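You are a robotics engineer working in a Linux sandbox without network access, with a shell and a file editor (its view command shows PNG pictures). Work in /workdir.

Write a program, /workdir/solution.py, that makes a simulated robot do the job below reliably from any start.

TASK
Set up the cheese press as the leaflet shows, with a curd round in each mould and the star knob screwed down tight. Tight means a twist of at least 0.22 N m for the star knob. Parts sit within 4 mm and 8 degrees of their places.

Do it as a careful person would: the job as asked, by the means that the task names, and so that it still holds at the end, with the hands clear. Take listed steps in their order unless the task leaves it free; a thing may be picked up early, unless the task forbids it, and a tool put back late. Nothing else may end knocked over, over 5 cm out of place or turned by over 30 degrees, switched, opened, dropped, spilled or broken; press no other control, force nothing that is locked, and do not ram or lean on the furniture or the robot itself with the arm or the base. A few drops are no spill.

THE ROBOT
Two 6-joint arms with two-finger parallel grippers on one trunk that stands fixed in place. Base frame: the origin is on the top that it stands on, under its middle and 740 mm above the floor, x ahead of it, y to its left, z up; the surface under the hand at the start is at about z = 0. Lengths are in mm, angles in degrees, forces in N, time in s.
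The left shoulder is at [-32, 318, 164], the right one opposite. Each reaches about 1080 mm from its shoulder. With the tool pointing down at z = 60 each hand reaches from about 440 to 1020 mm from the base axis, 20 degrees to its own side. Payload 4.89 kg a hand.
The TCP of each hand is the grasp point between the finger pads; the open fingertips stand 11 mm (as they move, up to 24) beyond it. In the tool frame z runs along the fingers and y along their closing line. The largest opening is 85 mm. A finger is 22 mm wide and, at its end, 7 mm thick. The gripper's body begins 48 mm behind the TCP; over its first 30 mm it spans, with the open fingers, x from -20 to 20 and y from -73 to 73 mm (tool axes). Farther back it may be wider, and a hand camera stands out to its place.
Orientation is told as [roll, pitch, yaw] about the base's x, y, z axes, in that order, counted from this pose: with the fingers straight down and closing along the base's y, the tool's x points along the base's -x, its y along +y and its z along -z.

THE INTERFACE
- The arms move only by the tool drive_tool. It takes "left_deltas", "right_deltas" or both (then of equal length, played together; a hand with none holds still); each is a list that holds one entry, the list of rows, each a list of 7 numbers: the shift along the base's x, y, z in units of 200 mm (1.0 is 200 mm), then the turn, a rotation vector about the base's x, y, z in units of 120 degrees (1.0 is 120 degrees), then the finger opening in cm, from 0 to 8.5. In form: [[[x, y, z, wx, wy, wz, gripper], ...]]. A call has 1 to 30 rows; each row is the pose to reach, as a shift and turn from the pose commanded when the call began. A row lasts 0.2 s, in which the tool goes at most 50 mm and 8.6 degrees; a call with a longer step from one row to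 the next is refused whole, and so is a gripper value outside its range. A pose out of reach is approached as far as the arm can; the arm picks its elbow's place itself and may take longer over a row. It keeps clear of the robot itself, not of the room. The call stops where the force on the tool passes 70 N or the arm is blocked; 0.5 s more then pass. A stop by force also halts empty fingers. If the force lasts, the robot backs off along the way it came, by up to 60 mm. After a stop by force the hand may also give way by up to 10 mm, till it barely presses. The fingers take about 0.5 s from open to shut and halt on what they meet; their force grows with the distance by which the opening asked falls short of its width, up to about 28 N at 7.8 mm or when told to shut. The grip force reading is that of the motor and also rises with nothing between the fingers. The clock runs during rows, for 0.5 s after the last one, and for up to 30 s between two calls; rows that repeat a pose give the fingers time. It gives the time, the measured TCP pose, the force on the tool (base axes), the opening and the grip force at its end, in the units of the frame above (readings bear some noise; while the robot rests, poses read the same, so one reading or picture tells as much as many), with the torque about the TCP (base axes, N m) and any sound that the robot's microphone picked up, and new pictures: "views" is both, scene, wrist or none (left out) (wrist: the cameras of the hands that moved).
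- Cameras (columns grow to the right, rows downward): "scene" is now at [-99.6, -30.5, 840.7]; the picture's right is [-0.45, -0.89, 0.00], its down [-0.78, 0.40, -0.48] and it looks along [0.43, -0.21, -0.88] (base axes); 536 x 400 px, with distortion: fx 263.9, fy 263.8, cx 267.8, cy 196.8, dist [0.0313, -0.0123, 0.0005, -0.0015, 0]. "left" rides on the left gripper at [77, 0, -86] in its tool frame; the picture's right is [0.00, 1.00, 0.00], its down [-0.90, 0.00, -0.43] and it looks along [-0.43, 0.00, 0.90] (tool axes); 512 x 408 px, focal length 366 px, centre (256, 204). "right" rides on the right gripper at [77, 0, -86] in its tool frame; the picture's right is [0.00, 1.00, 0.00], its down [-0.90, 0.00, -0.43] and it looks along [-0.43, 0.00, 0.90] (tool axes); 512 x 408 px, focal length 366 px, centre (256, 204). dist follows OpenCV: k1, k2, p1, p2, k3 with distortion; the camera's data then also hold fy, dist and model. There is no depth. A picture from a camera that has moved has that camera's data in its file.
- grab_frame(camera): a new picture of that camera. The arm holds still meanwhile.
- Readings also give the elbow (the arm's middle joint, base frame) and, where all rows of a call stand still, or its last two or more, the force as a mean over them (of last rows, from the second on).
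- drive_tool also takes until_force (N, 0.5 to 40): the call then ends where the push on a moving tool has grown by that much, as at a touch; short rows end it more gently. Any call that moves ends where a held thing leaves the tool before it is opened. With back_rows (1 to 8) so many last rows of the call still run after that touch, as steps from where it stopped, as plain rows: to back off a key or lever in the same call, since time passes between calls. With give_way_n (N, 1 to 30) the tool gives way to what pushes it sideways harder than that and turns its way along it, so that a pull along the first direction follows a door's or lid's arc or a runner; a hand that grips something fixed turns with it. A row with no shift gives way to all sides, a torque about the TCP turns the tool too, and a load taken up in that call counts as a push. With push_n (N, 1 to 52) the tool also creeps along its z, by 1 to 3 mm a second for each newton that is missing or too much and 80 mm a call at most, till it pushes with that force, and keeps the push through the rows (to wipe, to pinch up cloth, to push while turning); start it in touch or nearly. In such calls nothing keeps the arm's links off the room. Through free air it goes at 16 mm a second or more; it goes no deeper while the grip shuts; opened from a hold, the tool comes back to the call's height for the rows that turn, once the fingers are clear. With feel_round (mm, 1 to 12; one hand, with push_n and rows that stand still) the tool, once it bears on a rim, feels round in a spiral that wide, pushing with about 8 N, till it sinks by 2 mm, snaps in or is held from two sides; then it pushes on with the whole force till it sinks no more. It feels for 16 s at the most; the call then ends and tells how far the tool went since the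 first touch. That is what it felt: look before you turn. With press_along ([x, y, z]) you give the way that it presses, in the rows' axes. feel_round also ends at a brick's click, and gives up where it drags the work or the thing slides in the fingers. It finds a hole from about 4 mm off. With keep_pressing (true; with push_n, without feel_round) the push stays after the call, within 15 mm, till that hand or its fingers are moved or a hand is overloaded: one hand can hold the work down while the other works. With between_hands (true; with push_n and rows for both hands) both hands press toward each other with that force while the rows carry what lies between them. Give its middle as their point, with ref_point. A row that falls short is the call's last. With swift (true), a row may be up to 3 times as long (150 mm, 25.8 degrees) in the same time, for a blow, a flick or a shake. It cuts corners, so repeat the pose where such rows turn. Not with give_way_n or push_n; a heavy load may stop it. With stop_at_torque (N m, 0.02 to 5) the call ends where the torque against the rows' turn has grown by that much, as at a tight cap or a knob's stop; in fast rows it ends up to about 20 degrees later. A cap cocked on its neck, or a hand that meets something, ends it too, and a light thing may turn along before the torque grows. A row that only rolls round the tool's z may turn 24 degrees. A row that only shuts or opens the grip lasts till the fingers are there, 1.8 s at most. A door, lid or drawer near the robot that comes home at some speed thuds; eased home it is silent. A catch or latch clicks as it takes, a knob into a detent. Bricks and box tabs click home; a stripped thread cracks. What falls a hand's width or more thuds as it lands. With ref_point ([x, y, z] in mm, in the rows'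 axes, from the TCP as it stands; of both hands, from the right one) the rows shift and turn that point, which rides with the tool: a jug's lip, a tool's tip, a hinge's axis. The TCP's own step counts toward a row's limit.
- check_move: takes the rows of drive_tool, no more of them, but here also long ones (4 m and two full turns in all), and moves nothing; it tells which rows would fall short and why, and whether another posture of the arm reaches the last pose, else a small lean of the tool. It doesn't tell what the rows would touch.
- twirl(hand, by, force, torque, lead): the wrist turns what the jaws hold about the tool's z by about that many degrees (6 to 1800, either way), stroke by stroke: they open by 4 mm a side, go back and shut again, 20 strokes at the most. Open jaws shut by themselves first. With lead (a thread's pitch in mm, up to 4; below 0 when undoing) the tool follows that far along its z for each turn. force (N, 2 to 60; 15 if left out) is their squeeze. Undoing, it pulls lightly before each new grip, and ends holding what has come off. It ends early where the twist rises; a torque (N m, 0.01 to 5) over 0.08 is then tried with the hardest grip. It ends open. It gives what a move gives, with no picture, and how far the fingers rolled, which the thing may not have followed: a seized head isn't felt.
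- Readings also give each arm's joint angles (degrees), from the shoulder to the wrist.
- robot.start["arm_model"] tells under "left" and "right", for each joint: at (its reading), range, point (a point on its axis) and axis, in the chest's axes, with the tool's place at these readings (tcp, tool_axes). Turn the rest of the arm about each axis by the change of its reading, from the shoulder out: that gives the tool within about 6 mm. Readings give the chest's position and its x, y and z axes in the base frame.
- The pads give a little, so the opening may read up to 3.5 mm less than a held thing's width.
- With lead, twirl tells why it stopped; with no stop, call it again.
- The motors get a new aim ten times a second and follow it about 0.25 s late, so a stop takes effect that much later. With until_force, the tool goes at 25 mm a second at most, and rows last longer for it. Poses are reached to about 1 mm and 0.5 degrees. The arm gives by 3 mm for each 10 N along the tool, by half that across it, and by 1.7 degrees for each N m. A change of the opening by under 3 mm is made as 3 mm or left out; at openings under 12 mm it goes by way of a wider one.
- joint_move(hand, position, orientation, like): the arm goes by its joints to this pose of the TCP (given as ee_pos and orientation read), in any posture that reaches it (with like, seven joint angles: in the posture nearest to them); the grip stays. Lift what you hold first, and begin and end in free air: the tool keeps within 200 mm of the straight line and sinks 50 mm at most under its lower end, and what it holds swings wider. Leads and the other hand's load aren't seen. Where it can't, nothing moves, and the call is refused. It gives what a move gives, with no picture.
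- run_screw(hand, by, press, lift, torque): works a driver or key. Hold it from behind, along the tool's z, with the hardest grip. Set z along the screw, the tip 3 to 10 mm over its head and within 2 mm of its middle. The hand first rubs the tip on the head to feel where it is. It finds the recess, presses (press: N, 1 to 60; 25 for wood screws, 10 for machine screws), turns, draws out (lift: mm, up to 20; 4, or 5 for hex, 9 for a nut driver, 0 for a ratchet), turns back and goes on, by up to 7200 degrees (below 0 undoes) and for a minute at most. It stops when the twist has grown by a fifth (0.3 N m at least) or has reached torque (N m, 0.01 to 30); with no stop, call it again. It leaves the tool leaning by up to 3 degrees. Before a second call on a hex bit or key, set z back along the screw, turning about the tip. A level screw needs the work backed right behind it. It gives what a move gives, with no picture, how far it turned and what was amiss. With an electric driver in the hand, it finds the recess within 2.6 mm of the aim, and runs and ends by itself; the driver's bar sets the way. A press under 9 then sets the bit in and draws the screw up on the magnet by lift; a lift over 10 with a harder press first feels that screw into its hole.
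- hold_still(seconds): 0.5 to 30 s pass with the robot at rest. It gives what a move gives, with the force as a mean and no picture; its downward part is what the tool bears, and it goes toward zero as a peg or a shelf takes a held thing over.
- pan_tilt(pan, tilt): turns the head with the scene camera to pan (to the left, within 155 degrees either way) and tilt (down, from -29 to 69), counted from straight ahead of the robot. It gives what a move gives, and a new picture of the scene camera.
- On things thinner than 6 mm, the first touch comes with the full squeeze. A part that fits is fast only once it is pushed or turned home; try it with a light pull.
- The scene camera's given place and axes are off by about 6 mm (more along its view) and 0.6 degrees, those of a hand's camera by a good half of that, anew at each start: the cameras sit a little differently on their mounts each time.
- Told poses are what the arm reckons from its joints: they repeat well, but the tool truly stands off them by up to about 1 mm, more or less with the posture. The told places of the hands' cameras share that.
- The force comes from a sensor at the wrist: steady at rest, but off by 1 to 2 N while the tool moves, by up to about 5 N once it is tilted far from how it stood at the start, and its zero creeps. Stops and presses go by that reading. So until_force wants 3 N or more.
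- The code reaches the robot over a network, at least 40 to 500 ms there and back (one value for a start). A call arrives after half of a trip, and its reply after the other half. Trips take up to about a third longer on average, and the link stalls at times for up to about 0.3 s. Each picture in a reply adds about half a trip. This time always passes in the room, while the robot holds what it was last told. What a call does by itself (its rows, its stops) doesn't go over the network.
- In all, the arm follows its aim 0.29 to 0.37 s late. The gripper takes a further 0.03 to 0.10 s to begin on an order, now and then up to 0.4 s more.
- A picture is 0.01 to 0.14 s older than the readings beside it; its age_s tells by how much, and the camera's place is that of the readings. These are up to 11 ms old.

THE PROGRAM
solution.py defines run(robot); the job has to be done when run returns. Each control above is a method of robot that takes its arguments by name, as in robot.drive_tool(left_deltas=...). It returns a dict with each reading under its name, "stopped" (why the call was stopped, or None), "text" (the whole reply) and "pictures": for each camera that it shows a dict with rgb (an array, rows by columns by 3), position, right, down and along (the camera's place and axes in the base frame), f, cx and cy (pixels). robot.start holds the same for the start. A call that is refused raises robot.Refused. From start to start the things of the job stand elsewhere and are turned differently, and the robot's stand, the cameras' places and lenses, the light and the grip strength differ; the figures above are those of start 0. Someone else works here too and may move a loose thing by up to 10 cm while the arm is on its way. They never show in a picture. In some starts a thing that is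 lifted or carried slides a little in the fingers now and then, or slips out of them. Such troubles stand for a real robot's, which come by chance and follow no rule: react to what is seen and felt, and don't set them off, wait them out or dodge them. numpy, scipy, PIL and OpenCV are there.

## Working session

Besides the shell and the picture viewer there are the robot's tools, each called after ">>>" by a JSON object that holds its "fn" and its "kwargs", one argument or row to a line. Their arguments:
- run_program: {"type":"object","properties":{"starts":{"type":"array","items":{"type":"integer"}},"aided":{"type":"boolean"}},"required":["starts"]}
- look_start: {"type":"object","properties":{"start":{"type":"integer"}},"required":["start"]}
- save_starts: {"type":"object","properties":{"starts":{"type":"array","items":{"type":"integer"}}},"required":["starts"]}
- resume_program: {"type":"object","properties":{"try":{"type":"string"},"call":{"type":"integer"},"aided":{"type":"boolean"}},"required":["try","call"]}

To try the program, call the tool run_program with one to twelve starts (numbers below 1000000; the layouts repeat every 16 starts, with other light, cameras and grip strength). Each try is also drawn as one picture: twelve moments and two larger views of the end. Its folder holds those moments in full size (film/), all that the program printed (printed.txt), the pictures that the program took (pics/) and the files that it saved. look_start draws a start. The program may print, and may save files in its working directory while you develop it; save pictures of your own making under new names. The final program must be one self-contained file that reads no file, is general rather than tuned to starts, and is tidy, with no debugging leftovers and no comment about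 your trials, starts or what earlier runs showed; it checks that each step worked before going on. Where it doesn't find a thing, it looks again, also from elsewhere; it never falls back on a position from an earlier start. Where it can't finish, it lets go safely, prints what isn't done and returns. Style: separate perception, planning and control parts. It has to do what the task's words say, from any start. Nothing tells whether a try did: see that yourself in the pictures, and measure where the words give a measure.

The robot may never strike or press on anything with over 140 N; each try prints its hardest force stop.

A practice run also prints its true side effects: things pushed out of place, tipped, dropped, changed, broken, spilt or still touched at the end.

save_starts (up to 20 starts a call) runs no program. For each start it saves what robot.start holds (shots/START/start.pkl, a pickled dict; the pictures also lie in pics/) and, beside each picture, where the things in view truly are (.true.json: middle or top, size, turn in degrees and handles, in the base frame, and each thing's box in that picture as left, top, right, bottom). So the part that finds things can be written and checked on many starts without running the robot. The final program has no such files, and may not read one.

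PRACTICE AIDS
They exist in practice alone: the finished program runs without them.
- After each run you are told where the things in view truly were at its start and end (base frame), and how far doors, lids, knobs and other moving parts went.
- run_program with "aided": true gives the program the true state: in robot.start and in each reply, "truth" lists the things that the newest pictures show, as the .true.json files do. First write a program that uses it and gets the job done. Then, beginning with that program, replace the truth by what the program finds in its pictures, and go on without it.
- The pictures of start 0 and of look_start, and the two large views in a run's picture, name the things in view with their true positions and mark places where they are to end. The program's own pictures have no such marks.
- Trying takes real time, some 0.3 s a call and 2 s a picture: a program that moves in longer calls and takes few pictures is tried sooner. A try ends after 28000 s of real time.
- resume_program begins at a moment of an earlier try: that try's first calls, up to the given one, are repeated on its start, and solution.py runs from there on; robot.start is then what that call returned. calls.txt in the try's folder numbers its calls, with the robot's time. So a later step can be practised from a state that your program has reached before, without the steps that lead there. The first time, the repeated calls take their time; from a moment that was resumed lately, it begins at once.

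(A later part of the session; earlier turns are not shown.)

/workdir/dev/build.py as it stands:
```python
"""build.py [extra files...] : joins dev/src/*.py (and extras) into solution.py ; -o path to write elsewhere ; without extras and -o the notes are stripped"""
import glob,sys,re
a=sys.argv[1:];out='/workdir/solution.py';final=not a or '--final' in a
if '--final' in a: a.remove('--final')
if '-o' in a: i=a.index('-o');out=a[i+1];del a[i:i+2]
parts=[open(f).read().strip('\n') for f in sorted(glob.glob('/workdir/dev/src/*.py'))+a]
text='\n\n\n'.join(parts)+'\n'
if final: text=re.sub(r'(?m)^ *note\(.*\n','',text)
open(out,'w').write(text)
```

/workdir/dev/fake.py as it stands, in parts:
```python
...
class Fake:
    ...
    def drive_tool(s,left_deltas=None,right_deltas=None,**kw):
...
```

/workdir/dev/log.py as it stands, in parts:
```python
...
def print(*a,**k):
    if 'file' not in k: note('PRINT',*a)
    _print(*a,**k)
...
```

>>> {"fn": "resume_program", "kwargs": {
  "try": "054_start139",
  "call": 152
}}

```text
start 139: the program ran to its end; ended at 678 s after 187 calls; force stops 0; side effects: none; picture: runs/055_start139/film.png
truly, at the start (base frame, mm): drip pan middle [60.0, 251.0, 12.0], turned 169.0 degrees; cheese mould middle [276.0, 191.0, 28.0], turned -52.0 degrees; wooden follower middle [292.0, -432.0, 26.0], turned 59.0 degrees; cheese mould middle [422.0, 233.0, 28.0], turned 58.0 degrees; curd round middle [-31.0, -301.0, 23.0], turned -179.0 degrees; wooden follower middle [229.0, -255.0, 26.0], turned -90.0 degrees; press bar middle [372.0, -62.0, 8.0], turned 68.0 degrees; press spring middle [284.0, -97.0, 15.0], turned 84.0 degrees; thrust washer middle [221.0, -167.0, 5.0], turned 95.0 degrees; star knob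 middle [7.0, -105.0, 11.0], turned 59.0 degrees; leaflet middle [680.0, -50.0, 133.0], turned -73.0 degrees; drying board middle [304.0, -270.0, 14.0], turned -90.0 degrees; mortar middle [719.0, -595.0, 45.0], turned -20.0 degrees
truly, at the end (base frame, mm): drip pan middle [184.0, 1.0, 37.0], turned -90.0 degrees; cheese mould middle [183.0, -50.0, 57.0], turned 161.0 degrees; cheese mould middle [184.0, 52.0, 57.0], turned 148.0 degrees; curd round middle [-31.0, -301.0, 23.0], turned -179.0 degrees; press bar middle [372.0, -62.0, 8.0], turned 68.0 degrees; star knob middle [7.0, -105.0, 11.0], turned 59.0 degrees; cheese slate middle [144.0, -237.0, 3.0], turned -90.0 degrees; drying board middle [304.0, -270.0, 14.0], turned -90.0 degrees; press base middle [184.0, 0.0, 91.0], turned -90.0 degrees
C 48.3/0.0 44.4/1.7 44.4/1.4
C 47.9/0.1 44.4/1.7 44.4/1.8
C 47.9/0.1 44.4/1.1 44.4/1.5
C 48.3/0.0 44.1/1.9 44.1/1.9
C 47.9/0.5 43.8/2.4 43.8/2.1
C 48.3/0.0 44.1/1.5 44.1/2.3
C 47.9/0.3 43.8/2.0 43.8/1.4
C 48.3/0.0 44.1/1.5 44.1/1.6
E 47.9/0.0 43.8/1.6 43.8/2.1
E 48.3/0.0 44.8/1.5 44.8/1.6
E 47.9/0.5 45.8/0.8L 42.3/1.6
E 48.3/0.1 44.4/0.6 44.4/0.4
E 48.3/0.0 44.8/0.6 44.8/0.3
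E 48.3/0.1 44.8/0.8 44.8/0.3
E 47.6/0.0 43.0/0.9 43.0/0.9
E 47.9/0.0 44.4/1.1 44.4/0.1
F 48.3/0.1 45.5/0.2 45.5/0.2
F 48.3/0.1 45.5/0.5 45.5/1.0
F 48.6/0.0 44.8/0.4 44.8/0.3
F 48.6/0.0 44.8/0.5 45.1/0.3
F 48.6/0.0 45.1/0.2 45.1/0.5
F 49.3/0.1 45.1/0.9 45.1/0.3
F 48.3/0.0 45.1/0.7 45.1/0.5
F 48.3/0.1 45.5/0.1 45.5/0.6
B 49.7/0.1 46.5/0.1 46.5/0.1
B 49.7/0.0 46.5/0.0 46.5/0.0
B 49.7/0.1 46.5/0.0 46.5/0.0
B 49.7/0.2 46.5/0.0 46.5/0.0
B 49.7/0.1 46.5/0.1 46.5/0.0
B 49.7/0.1 46.5/0.2 46.5/0.0
B 49.7/0.0 46.5/0.0 46.5/0.1
B 49.7/0.0 46.5/0.1 46.5/0.1
B 49.7/0.1 46.5/0.0 46.5/0.0
B 49.7/0.0 46.5/0.0 46.5/0.1
```

```bash
cd /workdir/dev; cat src/55_handle.py
```

```text
# =============================================================================
# CONTROL: handling and fitting the parts
# =============================================================================

CURD_SQUEEZE = (0.4, 3.2)


class Handler:
    """Takes things, keeps an eye on them in the fingers and sets them down."""

    def __init__(self, arms, mover, planner):
        self.arms, self.mover, self.room, self.planner = arms, mover, mover.room, planner
        self.way_back, self.source = dict.fromkeys(HANDS), dict.fromkeys(HANDS)
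        self.last_loss = None

    def held(self, hand):
        load = self.mover.load[hand]
        return Thing(load.kind, self.arms.pose(hand) @ load.pose)

    def go_in(self, hand, hover):
        """Goes to where a straight way down begins, and keeps that place to come back to."""
        self.arms.line(hand, hover)
        self.way_back[hand] = hover[:3, 3]

    def come_out(self, hand):
        """Goes back along the straight way, if the hand is on one, as far as the arm reaches."""
        if self.way_back[hand] is not None:
            pose = self.arms.pose(hand)
            with suppress(FellShort):
                self.arms.line(hand, shift(*(self.way_back[hand] - pose[:3, 3])) @ pose, 18.0)
            self.way_back[hand] = None

    def forget(self, hand, thing):
        """Notes that a thing has to be looked for."""
        self.last_loss = thing.middle, hand
        if thing in self.room.things:
            self.room.things.remove(thing)
            self.room.mistakes.append(thing)

    def reach(self, plan):
        """Brings the fingers down at a thing. Gives their pose on it, or None if the plan no longer fits."""
        arms, hand, thing = self.arms, plan.hand, plan.thing
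        arms.opening[hand] = plan.pick.opening
        self.mover.travel(hand, plan.pick.joints[-1])
        grasp, planned = inverse(thing.pose) @ plan.pick.end, thing.points()
        if not locate(thing, [arms.look(hand)], self.room.things):
            self.forget(hand, thing)
            raise Trouble(f"the {thing.kind} is not where it was seen")
        change = np.linalg.norm(thing.points() - planned, axis=1).max()
        note("hover", thing.kind, round(change, 1), thing.pose[:3, 3], round(tilt_of(thing.pose), 1))
        if change > np.clip(plan.pick.gap - 1.5, 2.0, 6.0):
            return None
        self.go_in(hand, shift(*plan.pick.out) @ thing.pose @ grasp)
        if arms.feel(hand, thing.pose @ grasp, 5.0) > 2.0:
            raise Trouble(f"the hand was stopped on its way to the {thing.kind}")
        return grasp

    def push(self, plan):
        """Pushes a thing gently along the table with the fingers shut."""
        hand, stroke = plan.hand, plan.pick.push
        self.mover.make_room(hand, plan.pick.joints)
        if self.reach(plan) is None:
            return
        left = self.arms.feel(hand, shift(*stroke) @ self.arms.pose(hand), 8.0)
        gone = unit(stroke) * max(0.0, np.linalg.norm(stroke) - left - RUN_UP)
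        plan.thing.pose, self.way_back[hand] = shift(*gone) @ plan.thing.pose, self.way_back[hand] + gone
        self.come_out(hand)
        if left > 10:
            raise Trouble(f"the {plan.thing.kind} did not slide")

    def take(self, plan):
        """Grips a thing. Tells if it did, rather than finding that the plan no longer fits."""
        arms, hand, thing = self.arms, plan.hand, plan.thing
        load = Thing(thing.kind, inverse(plan.grasp.pose))
        self.mover.make_room(hand, np.vstack([plan.pick.joints, plan.place.joints]), load)
        grasp = self.reach(plan)
        if grasp is None:
            return False
        if not is_still_there(thing, arms.look(hand), self.room.things):
            raise Trouble(f"the {thing.kind} is not between the fingers")
        in_hand = inverse(arms.pose(hand)) @ thing.pose @ grasp @ load.pose
        self.close_on(hand, thing.kind)
        if not self.feels(hand, thing.kind):
            width = arms.width(hand)
            arms.grip(hand, plan.pick.opening)
            raise Trouble(f"the fingers closed to {width:.0f} mm on the {thing.kind}")
        self.room.things.remove(thing)
        self.source[hand] = plan.pick.joints[-1], plan.pick.out, arms.pose(hand)
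        self.mover.load[hand] = Thing(thing.kind, shift(y=(load.pose - in_hand)[1, 3]) @ in_hand)
        return True

    def close_on(self, hand, kind):
        """Closes the fingers on a thing; on a curd in the smallest steps, until the grip is light and steady."""
        arms, hold = self.arms, GRIPS[kind].hold
        for spare in (9.0, 6.0, 3.0, 0.0) if kind == "curd" else (0.0,):
            arms.grip(hand, hold + spare)
        for _ in range(4 if kind == "curd" else 0):
            if not arms.grip(hand, hold, rows=3) and CURD_SQUEEZE[0] < arms.squeeze(hand) < CURD_SQUEEZE[1]:
                return

    def feels(self, hand, kind):
        """Whether the fingers' width and force are those of a grip on a kind."""
        rule, width = GRIPS[kind], self.arms.width(hand)
        if kind == "curd":
            return width < rule.width and self.arms.squeeze(hand) > CURD_SQUEEZE[0]
        return max(1.2, rule.width - 4.5) < width < rule.width + 3

    def is_empty(self, hand, kind):
        """Whether the fingers have closed as far as they were told, with nothing to hold them apart."""
        return not self.feels(hand, kind) and self.arms.width(hand) < GRIPS[kind].hold + 2

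    def check_load(self, hand):
        """Measures how the load sits in the fingers, and gives the view. A load that is gone is forgotten."""
        load, view = self.mover.load[hand], self.arms.look(hand)
        (share, pose), empty = place_in_hand(load, view), self.is_empty(hand, load.kind)
        if share < 0.25 or not (self.feels(hand, load.kind) or load.kind == "curd"):
            if not empty:
                self.put_back(hand)
            self.forget(hand, self.let_go(hand))
            raise Trouble(f"the {load.kind} has slipped {'out of' if empty else 'in'} the fingers")
        load.pose = pose
        if self.way_back[hand] is None and self.held(hand).points()[:, 2].min() < LOW_TRAVEL - 10:
            self.mover.lift_clear(hand)
        return view

    def put_back(self, hand):
        """Takes a load whose place in the fingers is unknown back to where it came from, and eases it down."""
        posture, out, end = self.source[hand]
        self.come_out(hand)
        self.mover.travel(hand, posture)
        self.go_in(hand, shift(*out) @ end)
        self.arms.feel(hand, end, 4.0)

    def way_to(self, hand, goal):
        """The straight way down to a goal for the load as it sits now, or None."""
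        return self.planner.place(Space(self.room, hand), self.mover.load[hand], goal, self.arms.joints(hand))

    def let_go(self, hand):
        """Opens the fingers and gives the thing that was held."""
        thing = self.held(hand)
        self.arms.grip(hand, max(GRIPS[thing.kind].release, self.arms.opening[hand]))
        self.mover.load[hand] = None
        return thing

    def set_down(self, hand, goals):
        """Sets the load down at the first of some goals on the table that it can be taken to."""
        arms, load = self.arms, self.mover.load[hand]
        way = next(filter(None, (self.way_to(hand, goal) for goal in goals)), None)
        if way is None:
            raise Trouble(f"there is no room to set the {load.kind} down")
        pose = way.end @ load.pose
        with self.planner.trying(hand, way):
            self.mover.travel(hand, way.joints[-1])
            self.check_load(hand)
            end = pose @ inverse(load.pose)
            self.go_in(hand, shift(*way.out) @ end)
            if arms.feel(hand, shift(*10 * unit(way.out)) @ end, 4.0) > 2.0:
                raise Trouble(f"something is in the way of the {load.kind}")
            arms.feel(hand, shift(z=-2.0) @ end, 3.0, 1.5)
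        self.room.add(come_to_rest(self.let_go(hand).kind, pose))
        self.come_out(hand)

    def free(self, hand):
        """Gets a hand out into free air, and sets down on the table whatever it holds."""
        self.come_out(hand)
        load = self.mover.load[hand]
        if load:
            self.check_load(hand)
            self.set_down(hand, self.planner.rests(load, [hand]))


TIGHT = 0.35
THREAD_LEAD = 1.5


class Fitter:
    """Puts held parts into the press."""

    def __init__(self, handler, scout, press):
        self.handler, self.scout, self.press = handler, scout, press
        self.arms, self.mover, self.room = handler.arms, handler.mover, handler.room

    def find_guides(self, hand, guides, view):
        """Measures where the things are that the load has to fit."""
        for guide in guides:
            others = [thing for thing in (*self.room.things, self.handler.held(hand)) if thing is not guide]
            spread = upright_spread(guide.kind, 3.0, 0.5, 0.05)
            share, seen = fit_upright(guide.kind, [guide.pose], spread, [view], others, COARSE_TO_FINE)
            note("guide", guide.kind, share, (seen.pose - guide.pose)[:3, 3])
            if share > GOOD_SHARE:
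                guide.pose = seen.pose
            elif guide is guides[0]:
                self.press.in_doubt = True
                raise Trouble(f"the {guide.kind} is not as it was")

    def insert(self, hand, side):
        """Takes the load to the press, lowers it onto its seat and lets go."""
        handler, press, load = self.handler, self.press, self.mover.load[hand]
        guides, way = press.guides(load.kind, side), handler.way_to(hand, press.goal(load.kind, side))
        if way is None or load.kind == "knob" and way.end[2, 2] > -0.995:
            raise Trouble(f"the {load.kind} sits badly in the fingers")
        twin = turn(z=yaw_of(inverse(press.seat(load.kind, side)) @ way.end @ load.pose))
        with handler.planner.trying(hand, way):
            self.mover.make_room(hand, way.joints)
            hover, optics = shift(*way.out) @ way.end, self.arms.optics[hand]
            self.mover.travel(hand, viewing_posture(self.mover.space(hand), hover, load, guides, optics))
            self.find_guides(hand, guides, handler.check_load(hand))
            self.seat_load(hand, press.seat(load.kind, side) @ twin, way.out[2])
        if load.kind == "knob":
            self.tighten(hand)
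        handler.let_go(hand)
        handler.come_out(hand)

    def seat_load(self, hand, seat, rise):
        """Brings the load down onto a seat from so high above where it is let go, slowly where it may catch."""
        arms, load = self.arms, self.mover.load[hand]
        entry = ENTRY_HEIGHT.get(load.kind, POST_TOP) - SEAT_HEIGHT[load.kind]
        last = RELEASE_ABOVE_SEAT.get(load.kind, 0.0)

        def above(height):
            return shift(z=height) @ seat @ inverse(load.pose)

        self.handler.go_in(hand, above(last + rise))
        if arms.feel(hand, above(entry + 10), 5.0) > 2.0:
            raise Trouble(f"something is in the way of the {load.kind}")
        self.handler.check_load(hand)
        arms.line(hand, above(entry + 5))
        self.lower(hand, seat, max(entry - 9, last), 1.5)
        if entry - 9 > last + 10:
            self.lower(hand, seat, last + 10, 5.0)
        self.lower(hand, seat, last, 1.5, overshoot=0.0 if load.kind == "curd" else 2.0)

    def lower(self, hand, seat, height, step, overshoot=0.0):
        """Lowers the load straight down to a height above its seat, feeling round where it catches."""
        def still_to_go():
            return self.handler.held(hand).points()[:, 2].min() - seat[2, 3] - height

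        kind = self.mover.load[hand].kind
        near_enough = 5.0 if kind in ("pan", "curd") else 3.0
        for attempts_left in (2, 1, 0):
            if still_to_go() + overshoot > 0.5:
                self.arms.feel(hand, shift(z=-still_to_go() - overshoot) @ self.arms.pose(hand), 3.0 + step, step)
            note("lowered", height, round(still_to_go(), 1))
            if still_to_go() > near_enough:
                self.handler.check_load(hand)
            if still_to_go() < near_enough:
                return
            if kind == "curd" or not attempts_left:
                raise Trouble(f"the {kind} does not go in")
            self.arms.feel_round(hand, 4.0)

    def tighten(self, hand):
        """Screws the knob down until the twist has twice risen to what is tight."""
        arms, post, stops = self.arms, self.press.base.pose[:2, 3], 0
        for angle in (360, *[1800] * 8):
            stopped = arms.twirl(hand, angle, TIGHT, THREAD_LEAD)
            stops = stops + 1 if stopped and "torque asked" in stopped else 0
            if stops == 2:
                return
            pose = arms.pose(hand)
            arms.line(hand, shift(*post, pose[2, 3]) @ pointing_down(yaw_of(pose) + 180))
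        raise Trouble("the knob does not get tight")

    def confirm(self, hand, kind, side):
        """Looks, if need be twice, whether a part that was let go over the press sits in its place."""
        seat = self.press.seat(kind, side)
        if np.linalg.norm((self.arms.pose(hand) - seat)[:2, 3]) > 130:
            return False
        return (self.enter(kind, side, [self.arms.look(hand)])
                or self.enter(kind, side, self.scout.close_views(Thing(kind, seat))))

    def enter(self, kind, side, views):
        """Counts a part as fitted if the views show it in its place, and tells whether they do."""
        part = seated_part(kind, self.press.seat(kind, side), views, self.room.things) if views else None
        if part:
            self.room.add(part)
            self.press.parts[kind, side] = part
        return part is not None

    def recheck_press(self, kind):
        """Finds the base again, with the parts on it. Tells whether one more part of a kind sits in its place."""
        base, before = self.press.base, self.press.base.pose
        views = self.scout.close_views(base)
        if not views or not locate(base, views, [base]):
            raise Trouble("the press base was not found again")
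        for part in self.press.parts.values():
            part.pose = base.pose @ inverse(before) @ part.pose
        self.press.in_doubt = False
        return any(self.enter(kind, side, views) for side in self.press.sides(kind))
```

```bash
cd /workdir/dev; cat src/40_control.py; grep -n "CURD_SQUEEZE\|GRIPS" src/*.py; cat t49.py
```

```text
# =============================================================================
# CONTROL: the arms, the fingers and the cameras
# =============================================================================

class Arms:
    """Moves the two arms and keeps their latest readings."""

    def __init__(self, robot):
        self.robot, self.reading = robot, robot.start
        self.opening, self.shortfalls = dict.fromkeys(HANDS, WIDE_OPEN), 0
        self.optics = {camera: Optics(picture, self.pose(camera) if camera in HANDS else np.eye(4))
                       for camera, picture in robot.start["pictures"].items()}

    def call(self, control, **arguments):
        try:
            self.reading = {**self.reading, "stopped": None, **getattr(self.robot, control)(**arguments)}
        except self.robot.Refused as refusal:
            raise Trouble(f"{control} was refused: {refusal}") from refusal
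        return self.reading

    def pose(self, hand):
        pose = shift(*self.reading[hand + "_ee_pos"])
        pose[:3, :3] = Rotation.from_euler("xyz", self.reading[hand + "_orientation"], degrees=True).as_matrix()
        return pose @ pointing_down()

    def joints(self, hand):
        return np.delete(np.array(self.reading[hand + "_joint angles"], float), 2)

    def width(self, hand):
        return self.reading[hand + "_grip_width"]

    def squeeze(self, hand):
        return self.reading[hand + "_grasp_force"]

    def drive(self, hand, poses, **options):
        """One call that takes the tool through poses. Tells why it was stopped, if it was."""
        start = self.pose(hand)
        rows = np.column_stack([(poses[:, :3, 3] - start[:3, 3]) / 200, turn_between(start, poses) / 120,
                                np.full(len(poses), self.opening[hand] / 10)])
        return self.call("drive_tool", **{hand + "_deltas": [rows.tolist()]}, **options)["stopped"]

    def play(self, hand, poses):
        """Takes the tool through any number of poses, and checks that it got there."""
        while len(poses):
            swings = np.linalg.norm(turn_between(np.concatenate([[self.pose(hand)], poses[:-1]]), poses), axis=1)
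            count = min(30, np.searchsorted(np.cumsum(swings), 165.0))
            stopped = self.drive(hand, poses[:count])
            if stopped:
                raise Trouble(f"the {hand} arm was stopped: {stopped}")
            self.check_arrival(hand, poses[count - 1])
            poses = poses[count:]

    def check_arrival(self, hand, wanted):
        reached = self.pose(hand)
        if np.linalg.norm((reached - wanted)[:3, 3]) > 4 or np.linalg.norm(turn_between(reached, wanted)) > 2.5:
            self.shortfalls += 1
            raise FellShort(f"the {hand} arm fell short")

    def line(self, hand, pose, step=45.0):
        self.play(hand, steps_between(self.pose(hand), pose, step))

    def feel(self, hand, pose, force, step=5.0):
        """Goes slowly towards a pose until the hand is pushed with a force. Tells how far off it then is."""
        poses = steps_between(self.pose(hand), pose, step)
        for first in range(0, len(poses), 30):
            if self.drive(hand, poses[first:first + 30], until_force=force):
                return np.linalg.norm((self.pose(hand) - pose)[:3, 3])
        self.check_arrival(hand, pose)
        return 0.0

    def feel_round(self, hand, radius, force=8.0):
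        """Feels in a spiral for the hole that the load bears beside, and pushes it down into it."""
        self.drive(hand, self.pose(hand)[None], feel_round=radius, push_n=force, press_along=[0, 0, -1])

    def follow(self, hand, postures):
        """Goes through postures in straight joint moves."""
        legs = [np.linspace(one, other, int(joint_distance(one, other) / 2) + 2)
                for one, other in zip(postures, postures[1:])]
        tools = tool_poses(hand, np.vstack(legs))
        rows = np.maximum(np.linalg.norm(np.diff(tools[:, :3, 3], axis=0), axis=1) / 42,
                          np.linalg.norm(turn_between(tools[:-1], tools[1:]), axis=1) / 7.4).cumsum()
        eased = np.concatenate([[0.4], np.arange(1.1, rows[-1] - 0.4), [rows[-1] - 0.4]]).clip(0, rows[-1])
        self.play(hand, tools[np.append(np.searchsorted(rows, np.sort(eased)) + 1, -1)])

    def grip(self, hand, opening, rows=1):
        """Sets the fingers' opening. Tells why the call was stopped, if it was."""
        self.opening[hand] = float(np.clip(opening, 0, WIDE_OPEN))
        return self.drive(hand, np.array([self.pose(hand)] * rows))

    def twirl(self, hand, angle, torque, lead):
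        """Turns what is between the fingers, and ends with them open. Tells why it stopped early, if it did."""
        stopped = self.call("twirl", hand=hand, by=angle, force=25, torque=torque, lead=lead)["stopped"]
        self.opening[hand] = self.width(hand)
        return stopped

    def surroundings(self, hand):
        """What of the robot may stand in a camera's view."""
        links = [some(arm_capsules(arm, self.joints(arm)), slice(0, 5 if arm == hand else None)) for arm in HANDS]
        return [(ones[0], others[0], radii) for ones, others, radii in links]

    def view(self, camera):
        """The view in the latest reply."""
        hand = {"tool": self.pose(camera), "opening": self.width(camera)} if camera in HANDS else {}
        return self.optics[camera].view(self.reading["pictures"][camera], capsules=self.surroundings(camera), **hand)

    def look(self, hand):
        self.call("grab_frame", camera=hand)
        return self.view(hand)

    def look_round(self, pan, tilt):
        self.call("pan_tilt", pan=pan, tilt=tilt)
        return self.view("scene")
src/27_survey.py:84:        camera = Camera(tool @ optics.camera_in_tool, optics.lens, tool, GRIPS[load.kind].width)
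src/27_survey.py:87:    margins = space.travel_margins(joints, GRIPS[load.kind].width, load)
src/30_grasp.py:20:GRIPS = {"pan": Grip(2.3, 15, 5.5, (8,), 0, 8, 15, PAN_SITES),
src/30_grasp.py:38:    rule, result = GRIPS[kind], []
src/30_grasp.py:160:                gap = space.hand_gap(tools[row], hand_slabs(GRIPS[load.kind].width, opening))
src/30_grasp.py:170:        openings = (66, 58) if thing.kind == "follower" and is_tipped(thing) else GRIPS[thing.kind].approaches
src/30_grasp.py:182:        return self.best_way(space, goal.poses, load, [GRIPS[load.kind].release], near, goal.clear_of)
src/55_handle.py:5:CURD_SQUEEZE = (0.4, 3.2)
src/55_handle.py:94:        arms, hold = self.arms, GRIPS[kind].hold
src/55_handle.py:98:            if not arms.grip(hand, hold, rows=3) and CURD_SQUEEZE[0] < arms.squeeze(hand) < CURD_SQUEEZE[1]:
src/55_handle.py:103:        rule, width = GRIPS[kind], self.arms.width(hand)
src/55_handle.py:105:            return width < rule.width and self.arms.squeeze(hand) > CURD_SQUEEZE[0]
src/55_handle.py:110:        return not self.feels(hand, kind) and self.arms.width(hand) < GRIPS[kind].hold + 2
src/55_handle.py:141:        self.arms.grip(hand, max(GRIPS[thing.kind].release, self.arms.opening[hand]))
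"""curd closing sequences"""
import glob,re,os,sys
out=[]
for d in sorted(glob.glob('/workdir/runs/0[345]*_start*')):
    run=os.path.basename(d)
    if not os.path.exists(d+'/notes.txt'): continue
    N=open(d+'/notes.txt').read().split('\n');seq=None;kind=None
    strong=max([float(m.group(1)) for l in N if (m:=re.search(r' w 24\.\d (\d+\.\d)',l))] or [0])
    for i,l in enumerate(N):
        if ' hover ' in l: kind=l.split()[2]
        if ' down ' in l and kind=='curd': seq=[];continue
        if seq is not None:
            m=re.search(r'^(\d+)@(\d+).*grip \{\} z ([\d.]+) .* w ([\d.]+) ([\d.]+) ?(stopped)?',l)
            if m: seq.append((float(m.group(4)),float(m.group(5)),'L' if m.group(6) else '',int(m.group(1))))
            elif seq:
                nxt=' '.join(N[i:i+6]);out.append((run,strong,seq,'SLIP' if 'has slipped' in nxt else ''));seq=None
if __name__=='__main__':
    print(len(out))
    for run,strong,seq,s in out:
        if len(seq)>=5 and 51<seq[0][0]<54 and (any(x[2] for x in seq) or s or min(x[0] for x in seq)<42.4 or seq[2][0]<45.2 or max(x[1] for x in seq)>3): print(run,seq[0][3],strong,' '.join(f'{w}/{f}{L}' for w,f,L,_ in seq),s)
```

```bash
cd /workdir/dev; sed -n 1,60p src/30_grasp.py; python3 t49.py | tail -60; cat /tmp/stop1.py; ls /workdir/runs | tail -5; cat /workdir/runs/055*/printed.txt | head -60
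```

```text
# =============================================================================
# PLANNING: grasps, and the ways to and from them
# =============================================================================

class Grip(NamedTuple):
    """How a kind of thing is held."""
    width: float  # its width between the pads
    pinch: float  # the height on it about which the hand may tilt
    lowest: float  # how low on it the pads go
    approaches: tuple  # openings with which to come down on it, the roomiest first
    hold: float  # the opening asked while it is held
    release: float  # the opening that lets it go
    most_tilt: int
    sites: tuple = ((0, 0, 0, 0),)  # the x, y and yaw of the hand on it, each with a cost


PAN_SITES = ([(-32, y, 0, 0) for y in (-44.85, 44.85)] + [(32, y, 0, 8) for y in (-44.85, 44.85)]
             + [(x, 0, 90, 25) for x in (-99.8, 99.8)])
BAR_SITES = [(0, 0, 0, 0), (-30, 0, 0, 14), (-64, 0, 0, 24), (64, 0, 0, 28)]
GRIPS = {"pan": Grip(2.3, 15, 5.5, (8,), 0, 8, 15, PAN_SITES),
         "mould": Grip(58, 46, 32, (76, 66), 50, 67, 45),
         "curd": Grip(48, 42, 36, (68, 57), 43, 57, 15),
         "follower": Grip(24, 28, 14, (42, 32), 14, 36, 45),
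         "bar": Grip(34, 12, 6, (48, 41), 24, 44, 45, BAR_SITES),
         "spring": Grip(19, 21, 8, (34, 26), 11, 29, 45),
         "washer": Grip(28, 8, 1.8, (42, 35), 18, 36, 15),
         "knob": Grip(45, 16, 4, (62, 54), 35, 56, 30)}
PAD_HALF_WIDTH = 11.0
MOST_LEAN = 45.0
WAY_SHARES = np.array([0.0, 0.07, 0.17, 0.32, 0.52, 0.75, 1.0])
GOOD_MERIT, POOR_MERIT = 52.0, 5.0
RUN_UP = 11.0
STRETCHED_ELBOW = 26.0


def grasps(kind, tipped=False):
    """Tool poses in a thing's frame with their tilts and costs, the cheapest first. A tipped thing has more."""
    rule, result = GRIPS[kind], []
    tilts = range(-rule.most_tilt, rule.most_tilt + 1, 15)
    ways = [(rule.pinch, rule.pinch - rule.lowest, tilt, tilt) for tilt in tilts]
    if tipped:
        pinch, fallen = rule.pinch if kind == "follower" else SHAPES[kind][:, 6].max() / 2, LYING_TILT[kind]
        below = min(15.0, moved(ATTITUDES[kind][1].rest, pinch * UP)[2] - 1.2)
        leans = {"follower": [-MOST_LEAN], "mould": [-MOST_LEAN, 0.0, MOST_LEAN]}.get(kind, [-MOST_LEAN, 0.0])
        ways += [(pinch, below, side * (fallen + lean), lean) for lean in leans for side in ((1, -1) if lean else (1,))]
    for pinch, below, tilt, lean in ways:
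        depth = (below - PAD_HALF_WIDTH * abs(np.sin(np.radians(lean)))) / np.cos(np.radians(lean))
        for x, y, yaw, cost in rule.sites:
            pose = standing(x, y, pinch, yaw) @ pointing_down(0, tilt) @ shift(z=depth - finger_reach(rule.width))
            result.append(SimpleNamespace(pose=pose, tilt=tilt, cost=cost + 0.6 * abs(tilt)))
    if tipped and kind == "curd":
        by_its_ends = shift(z=23.0) @ turn(x=90) @ pointing_down() @ shift(z=12.0 - finger_reach(rule.width))
        result.append(SimpleNamespace(pose=by_its_ends, tilt=90.0, cost=70.0))
    return sorted(result, key=lambda grasp: grasp.cost)


def attitude_on_table(load):
    """How a load is set down: upright, or as near to that as the hand can lean, or else on its side."""
    level = pointing_down() @ load.pose
    lean = np.degrees(np.arctan2(level[0, 2], level[2, 2]))
043_start54 164 0 52.0/0.0 49.2/0.0 46.4/0.0L 43.9/1.1L 43.9/1.2 
043_start54 188 0 52.0/0.2 48.8/0.0 46.4/0.6 45.1/0.3L 42.8/1.7 
043_start55 173 34.3 52.0/0.0 49.2/0.1 46.5/0.9 44.0/0.8L 44.0/1.0 
044_start57 163 24.4 52.0/0.0 49.3/0.1 46.2/1.1 43.9/1.5L 43.9/1.1 
044_start57 189 24.4 52.4/0.0 49.3/0.1 46.2/1.8L 43.2/2.3 43.2/2.3 
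044_start58 149 36.2 52.1/0.1 49.2/0.0 46.3/0.6 43.7/1.0L 43.7/0.1 43.7/0.7 
044_start58 174 36.2 52.3/0.0 49.7/0.1 44.9/1.4 42.7/2.7 42.7/2.5 
044_start59 154 0 52.4/0.1 49.2/0.4 46.7/1.8L 43.1/1.9 43.1/2.0 
046_start64 150 34.1 51.9/0.0 49.3/0.0 44.7/2.1 44.1/6.4L 44.7/0.4L 42.3/2.6 
046_start64 175 34.1 51.9/0.0 49.3/0.0 46.4/0.8 42.0/3.5 42.0/3.0 
046_start65 148 28.7 52.0/0.1 49.1/0.0 46.4/0.7 41.6/2.8 41.6/2.3 
046_start65 172 28.7 52.4/0.1 49.1/0.0 44.9/1.2 42.8/2.9 42.8/2.0 
047_start72 153 37.1 52.0/0.1 48.8/0.1 46.1/0.7 42.9/3.0 42.9/2.2 SLIP
047_start72 186 37.1 52.0/0.0 48.8/0.2 46.4/1.3 41.9/2.9 41.9/2.6 
047_start75 151 18.5 52.4/0.0 49.2/0.4 47.2/0.0L 45.6/4.9L 44.4/2.2L 43.6/0.9L 43.6/1.2 
047_start75 177 18.5 52.4/0.0 49.6/0.0 46.0/0.0L 43.6/2.2 43.2/1.4 
047_start76 169 17.9 52.1/0.0 49.3/0.1 46.5/0.6 44.8/3.8L 44.1/1.3 
047_start76 195 17.9 52.1/0.0 49.3/0.2 46.5/1.0L 45.5/0.1L 43.0/2.1 
047_start86 150 19.6 52.0/0.0 49.2/0.0 46.5/0.8 45.5/0.2L 43.2/1.6 SLIP
047_start86 169 19.6 52.5/0.1 49.2/0.1 47.5/0.0L 45.5/0.5L 43.2/1.8 
047_start86 193 19.6 52.0/0.0 48.8/0.0 46.5/1.1 44.0/2.5L 43.5/1.1 
048_start102 194 27.6 52.1/0.1 49.1/0.2 46.4/0.6 43.2/1.8L 43.2/1.8 
048_start73 173 0 52.4/0.1 49.1/0.0 43.6/2.6 43.6/2.2 43.6/1.5 
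048_start78 153 0 52.4/0.1 49.1/0.1 46.1/0.2L 45.2/3.2L 44.4/5.7L 44.4/3.8L 43.5/1.9 
048_start80 145 30.1 52.0/0.1 49.3/0.0 46.2/0.6 42.5/2.6 42.5/3.1 
048_start83 144 0 52.4/0.1 49.3/0.0 46.4/0.1L 44.9/2.8L 43.1/2.3 
048_start87 183 29.0 52.1/0.0 49.3/0.0 46.5/0.5 42.3/2.9 42.3/2.9 
048_start94 154 0 52.4/0.1 49.0/0.2 46.4/0.1L 43.7/1.4L 43.3/0.8 
049_start103 146 18.5 51.9/0.0 48.8/0.0 46.4/0.5 44.9/3.6L 43.7/1.9 
049_start103 171 18.5 51.9/0.0 49.1/0.1 46.4/0.9 44.9/3.1L 43.7/1.2 
049_start108 189 34.9 52.0/0.1 49.2/0.1 46.4/1.0 43.2/2.0 43.2/2.2 SLIP
049_start82 143 0 52.0/0.1 49.2/0.0 44.4/1.4 44.4/2.8L 44.0/1.3L 44.0/0.9 
049_start99 149 26.8 52.1/0.1 49.2/0.1 46.3/0.2 43.9/1.3 43.9/2.1 SLIP
050_start88 151 0 52.1/0.0 49.3/0.0 44.8/1.4 44.5/0.0L 43.7/1.1 
050_start88 176 0 51.5/0.0 48.7/0.0 45.9/0.4 42.0/2.4 42.0/2.7 
050_start90 140 0 52.4/0.2 49.2/0.1 44.9/1.5 42.8/2.2 42.8/2.3 
050_start91 161 0 52.4/0.1 49.3/0.2 45.0/2.4 44.0/1.7L 43.7/1.9 
050_start91 187 0 52.4/0.0 49.6/0.1 45.0/1.2 44.0/0.2L 44.0/0.9 SLIP
050_start95 146 0 52.1/0.0 48.8/0.0 46.4/0.4 44.1/0.7L 44.1/1.7 
050_start95 171 0 52.1/0.1 49.2/0.0 46.4/0.5 44.1/0.7L 44.1/1.6 
050_start96 169 0 52.4/0.0 49.6/0.1 55.9/1.2L 44.0/1.6 44.0/1.5 
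052_start105 177 20.7 52.4/0.0 49.2/0.1 46.4/1.2L 43.2/3.1 43.2/2.6 
052_start107 159 0 52.5/0.0 49.1/0.0 44.3/1.9 43.7/2.1L 43.7/1.6 
052_start107 183 0 52.5/0.0 49.6/0.1 44.3/1.9 44.7/5.1L 43.7/1.3 
052_start111 150 19.8 52.5/0.1 49.3/0.2 46.7/0.3L 43.5/2.4 43.5/1.4 
052_start115 149 0 52.0/0.1 49.2/0.1 47.1/0.0L 44.9/1.0L 43.9/1.9L 43.9/1.3 
052_start81 167 24.6 52.4/0.1 49.3/0.0 44.5/1.4 43.5/1.9L 43.5/1.6 
053_start104 145 0 52.4/0.1 49.0/0.0 44.8/0.7 44.5/5.8L 42.9/3.0 
053_start104 170 0 52.1/0.0 49.0/0.0 44.8/1.4 44.5/8.0L 43.7/1.1 
053_start119 174 0 52.0/0.1 49.1/0.0 46.3/0.2 43.9/0.0L 43.7/0.8 
053_start150 147 0 52.0/0.1 49.1/0.1 46.3/1.2 46.0/0.9L 43.7/2.2 
053_start150 171 0 52.5/0.0 49.7/0.1 46.3/0.5L 43.7/2.1 43.2/1.9 
053_start98 167 19.9 52.5/0.0 49.3/0.2 47.3/0.1L 43.5/2.4 43.5/2.5 
054_start129 148 20.8 52.1/0.1 49.3/0.0 46.5/0.6 45.1/0.3L 44.0/1.3L 43.7/0.4 43.7/0.6 
054_start137 178 0 52.4/0.1 49.6/0.1 46.4/0.1L 43.6/2.5 43.2/2.1 
054_start139 153 34.0 52.5/0.0 49.3/0.0 44.4/1.3 43.8/0.1L 43.8/0.4 43.8/0.5 SLIP
054_start139 171 34.0 52.5/0.0 49.7/0.1 46.5/0.1 42.0/1.4 42.0/1.1 
054_start141 150 31.9 52.1/0.1 49.3/0.0 46.5/1.1 43.8/1.7L 43.0/1.3 
054_start142 175 0 51.7/0.1 48.8/0.1 46.1/0.7 43.2/0.9 43.6/1.6 SLIP
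054_start142 217 0 52.4/0.1 49.7/0.0 44.8/1.6 43.2/0.9L 43.2/1.0 
_step1=Job.step
def _step2(self,kind):
    _step1(self,kind);raise Trouble('done')
Job.step=_step2
054_start137
054_start139
054_start141
054_start142
055_start139
C 48.3/0.0 44.4/1.7 44.4/1.4
C 47.9/0.1 44.4/1.7 44.4/1.8
C 47.9/0.1 44.4/1.1 44.4/1.5
C 48.3/0.0 44.1/1.9 44.1/1.9
C 47.9/0.5 43.8/2.4 43.8/2.1
C 48.3/0.0 44.1/1.5 44.1/2.3
C 47.9/0.3 43.8/2.0 43.8/1.4
C 48.3/0.0 44.1/1.5 44.1/1.6
E 47.9/0.0 43.8/1.6 43.8/2.1
E 48.3/0.0 44.8/1.5 44.8/1.6
E 47.9/0.5 45.8/0.8L 42.3/1.6
E 48.3/0.1 44.4/0.6 44.4/0.4
E 48.3/0.0 44.8/0.6 44.8/0.3
E 48.3/0.1 44.8/0.8 44.8/0.3
E 47.6/0.0 43.0/0.9 43.0/0.9
E 47.9/0.0 44.4/1.1 44.4/0.1
F 48.3/0.1 45.5/0.2 45.5/0.2
F 48.3/0.1 45.5/0.5 45.5/1.0
F 48.6/0.0 44.8/0.4 44.8/0.3
F 48.6/0.0 44.8/0.5 45.1/0.3
F 48.6/0.0 45.1/0.2 45.1/0.5
F 49.3/0.1 45.1/0.9 45.1/0.3
F 48.3/0.0 45.1/0.7 45.1/0.5
F 48.3/0.1 45.5/0.1 45.5/0.6
B 49.7/0.1 46.5/0.1 46.5/0.1
B 49.7/0.0 46.5/0.0 46.5/0.0
B 49.7/0.1 46.5/0.0 46.5/0.0
B 49.7/0.2 46.5/0.0 46.5/0.0
B 49.7/0.1 46.5/0.1 46.5/0.0
B 49.7/0.1 46.5/0.2 46.5/0.0
B 49.7/0.0 46.5/0.0 46.5/0.1
B 49.7/0.0 46.5/0.1 46.5/0.1
B 49.7/0.1 46.5/0.0 46.5/0.0
B 49.7/0.0 46.5/0.0 46.5/0.1
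```

```bash
cd /workdir; cat solution.py; sed -n 140,160p runs/052_start111/calls.txt | cut -c1-200; grep -n "^14[5-9]@\|^15[0-9]@" runs/052_start111/notes.txt | cut -c1-220; cat dev/mkresume.py
```

```text
def run(robot):
    def grip(w, rows=1):
        o = robot.drive_tool(left_deltas=[[[0, 0, 0, 0, 0, 0, w / 10]] * rows])
        return o["left_grip_width"], o["left_grasp_force"], "L" if o["stopped"] else ""
    for name, seq, n in (("C", (54, 51, 48, 45), 8), ("E", (55, 51.5, 48, 44.5), 8), ("F", (52, 48.5, 45), 8), ("B", (52, 49, 46), 10)):
        for _ in range(n):
            grip(62)
            out = [grip(w) for w in seq] + [grip(seq[-1], 3)]
            print(name, " ".join(f"{w}/{f}{l}" for w, f, l in out[-3:]))
    grip(62)
140 307.0 s drive_tool
141 308.1 s drive_tool
142 309.2 s drive_tool
143 312.0 s drive_tool
144 312.1 s grab_frame
145 315.8 s drive_tool
146 315.9 s grab_frame
147 317.2 s drive_tool
148 321.7 s drive_tool
149 321.8 s grab_frame
150 323.0 s drive_tool
151 324.0 s drive_tool
152 325.6 s drive_tool
153 326.6 s drive_tool
154 327.9 s drive_tool
155 329.6 s drive_tool
156 329.7 s grab_frame
157 332.4 s drive_tool
158 332.5 s grab_frame
159 333.9 s drive_tool
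160 339.1 s drive_tool
70:146@316 locate curd [[0.74, 0.74], [0.71, 0.75], [0.7, 0.74], [0.71, 0.75], [0.71, 0.75], [0.7, 0.74], [0.7, 0.74]]
71:146@316 hover curd 0.9 [ 518.1 -165.1    0. ] 0.0
72:148@322        feel {'until_force': 5.0} z 57.5 F [0.6, 0.3, -0.3] T [-0.06, 0.08, 0.0] w 67.2 0.1  
73:149@322 down 0.73 [-0.2 -0.2 -0.3]
74:150@323        grip {} z 57.4 F [0.6, 0.2, -0.3] T [-0.05, 0.08, -0.01] w 52.5 0.1  
75:151@324        grip {} z 57.4 F [0.7, 0.1, -0.2] T [-0.03, 0.09, 0.0] w 49.3 0.2  
76:152@326        grip {} z 57.4 F [0.8, -0.1, -0.6] T [0.0, 0.09, 0.0] w 46.7 0.3 stopped in row 1 (left hand): the held thing left the tool; the commanded pose is now the measured one 
77:153@327        grip {} z 57.6 F [0.7, 0.3, 0.7] T [-0.04, 0.11, 0.0] w 43.5 2.4  
78:154@328        grip {} z 57.6 F [0.5, 0.3, 0.5] T [-0.05, 0.07, 0.01] w 43.5 1.4  
79:156@330 held [0.56, 0.53, 0.57, 0.53] 30 0.58 [-0.3  0.3  1.3] [0.1 0.2 0. ] 43.5
80:158@332 held [0.69, 0.59, 0.7, 0.6] 6 0.7 [-0.1 -0.  -0.1] [ 0.  0. -0.] 43.5
81:158@332 guide mould 0.88 [-0.2 -0.1 -0.1]
"""mkresume.py RUN CALL : builds solution.py that restores the snapshot taken at that call (a STEP)"""
import sys,snap,pickle,base64,zlib,os
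run,n=sys.argv[1],int(sys.argv[2]);sn=snap.snaps(run);d=sn[n]
if not isinstance(d['clutter'],list): d['clutter']=[d['clutter']]
blob=base64.b64encode(zlib.compress(pickle.dumps(d))).decode()
open('/tmp/res.py','w').write(f'''
import base64,zlib
def _prepare(self):
    d=pickle.loads(zlib.decompress(base64.b64decode("{blob}")))
    r=Room(d['edges']);r.things=[Thing(k,p) for k,p in d['things']];r.clutter=d['clutter'];r.bare_cells=d['bare'];r.travel_height=d['height']
    self.equip(r);self.press.base=r.all('base')[0];self.press.parts={{k:r.things[i] for k,i in d['parts'].items()}};self.arms.opening=d['opening']
    for c,(cit,lens,mount,tables) in d['optics'].items():
        o=self.arms.optics[c]=Optics.__new__(Optics);o.camera_in_tool,o.lens,o.mount,o.tables=cit,SimpleNamespace(**lens),mount,tables
    STATE['n']={n}
Job.prepare=_prepare
''')
os.system('python3 build.py log.py /tmp/res.py '+' '.join(sys.argv[3:]))
```

```bash
cd /workdir; cat > solution.py <<'EOF'
def run(robot):
    def grip(w, rows=1):
        o = robot.drive_tool(left_deltas=[[[0, 0, 0, 0, 0, 0, w / 10]] * rows])
        return o["left_grip_width"], o["left_grasp_force"], "L" if o["stopped"] else ""
    def move(dz, w):
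        rows = [[0, 0, dz * k / 3 / 200, 0, 0, 0, w / 10] for k in (1, 2, 3, 3, 3)]
        o = robot.drive_tool(left_deltas=[rows])
        return o["left_grip_width"], o["left_grasp_force"], ("L" if o["stopped"] else "") + f" Fz {o['left_wrist_force'][2]}"
    for name, seq, n in (("C", (54, 51, 48, 45), 10),):
        for _ in range(n):
            grip(62)
            out = [grip(w) for w in seq] + [grip(seq[-1], 3)]
            out += [move(30, seq[-1]), move(-30, seq[-1])]
            print(name, " | ".join(f"{w}/{f}{l}" for w, f, l in out[-5:]))
    grip(62)
EOF
```

```text
(no output)
```

>>> {"fn": "resume_program", "kwargs": {
  "try": "052_start111",
  "call": 149
}}

```text
start 111: the program ran to its end; ended at 436 s after 81 calls; force stops 0; side effects: cp curd0 is still touched; picture: runs/056_start111/film.png
truly, at the start (base frame, mm): drip pan middle [-4.0, -222.0, 12.0], turned -119.0 degrees; cheese mould middle [329.0, 3.0, 28.0], turned -68.0 degrees; curd round middle [517.0, -164.0, 23.0], turned 54.0 degrees; wooden follower middle [458.0, -118.0, 26.0], turned 44.0 degrees; cheese mould middle [223.0, 59.0, 28.0], turned -157.0 degrees; curd round middle [553.0, -495.0, 23.0], turned 119.0 degrees; wooden follower middle [665.0, -182.0, 26.0], turned 145.0 degrees; press bar middle [333.0, -121.0, 8.0], turned 128.0 degrees; press spring middle [436.0, -246.0, 15.0], turned -178.0 degrees; star knob middle [662.0, -438.0, 11.0], turned -176.0 degrees; leaflet middle [520.0, 146.0, 133.0], turned -64.0 degrees; cheese slate middle [411.0, -420.0, 3.0], turned -45.0 degrees; drying board middle [547.0, -330.0, 14.0], turned -45.0 degrees; press base middle [271.0, -224.0, 91.0], turned -45.0 degrees
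truly, at the end (base frame, mm): drip pan middle [271.0, -224.0, 37.0], turned 135.0 degrees; cheese mould middle [235.0, -188.0, 57.0], turned -128.0 degrees; curd round middle [523.0, -151.0, 23.0], turned 48.0 degrees; wooden follower middle [458.0, -118.0, 26.0], turned 44.0 degrees; cheese mould middle [308.0, -260.0, 57.0], turned 158.0 degrees; wooden follower middle [665.0, -182.0, 26.0], turned 145.0 degrees; press bar middle [333.0, -121.0, 8.0], turned 128.0 degrees; press spring middle [436.0, -246.0, 15.0], turned -178.0 degrees; thrust washer middle [259.0, -480.0, 5.0], turned 52.0 degrees; drying board middle [547.0, -330.0, 14.0], turned -45.0 degrees; press base middle [271.0, -224.0, 91.0], turned -45.0 degrees; cheese slate middle [411.0, -420.0, 3.0], turned -45.0 degrees; leaflet middle [520.0, 146.0, 133.0], turned -64.0 degrees
C 48.3/0.0 | 44.5/6.0 | 45.1/0.8 | 45.1/0.0 Fz -1.6 | 45.1/1.0 Fz -1.1
C 48.0/0.1 | 45.1/1.1 | 45.1/1.2 | 44.8/0.6 Fz -1.3 | 45.1/0.7 Fz -0.5
C 48.0/0.0 | 45.1/0.5 | 45.1/0.9 | 45.1/0.8 Fz -1.1 | 45.1/0.1 Fz -0.3
C 48.3/0.0 | 47.2/0.4 | 47.2/0.1L | 44.8/0.8 Fz -1.5 | 44.8/0.8 Fz 1.3
C 47.7/0.0 | 45.1/1.0 | 45.1/0.5 | 45.1/0.4 Fz -1.8 | 45.1/1.0 Fz 0.2
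C 48.0/0.1 | 45.6/0.5 | 45.6/1.2 | 45.1/0.1L Fz -0.6 | 45.6/1.8 Fz 0.5
C 48.3/0.1 | 45.6/1.5L | 45.1/1.0 | 45.1/0.8 Fz -1.6 | 45.1/1.1 Fz 0.7
C 48.0/0.0 | 45.6/0.9 | 45.6/0.5 | 45.6/1.0 Fz -1.6 | 45.6/1.5 Fz 1.0
C 48.3/0.1 | 44.8/1.5 | 44.5/1.1 | 44.5/0.5 Fz -1.1 | 44.5/1.2 Fz 0.1
C 48.3/0.1 | 46.1/0.4L | 45.6/0.6 | 46.1/0.6 Fz -1.3 | 46.4/1.2 Fz 6.0
```

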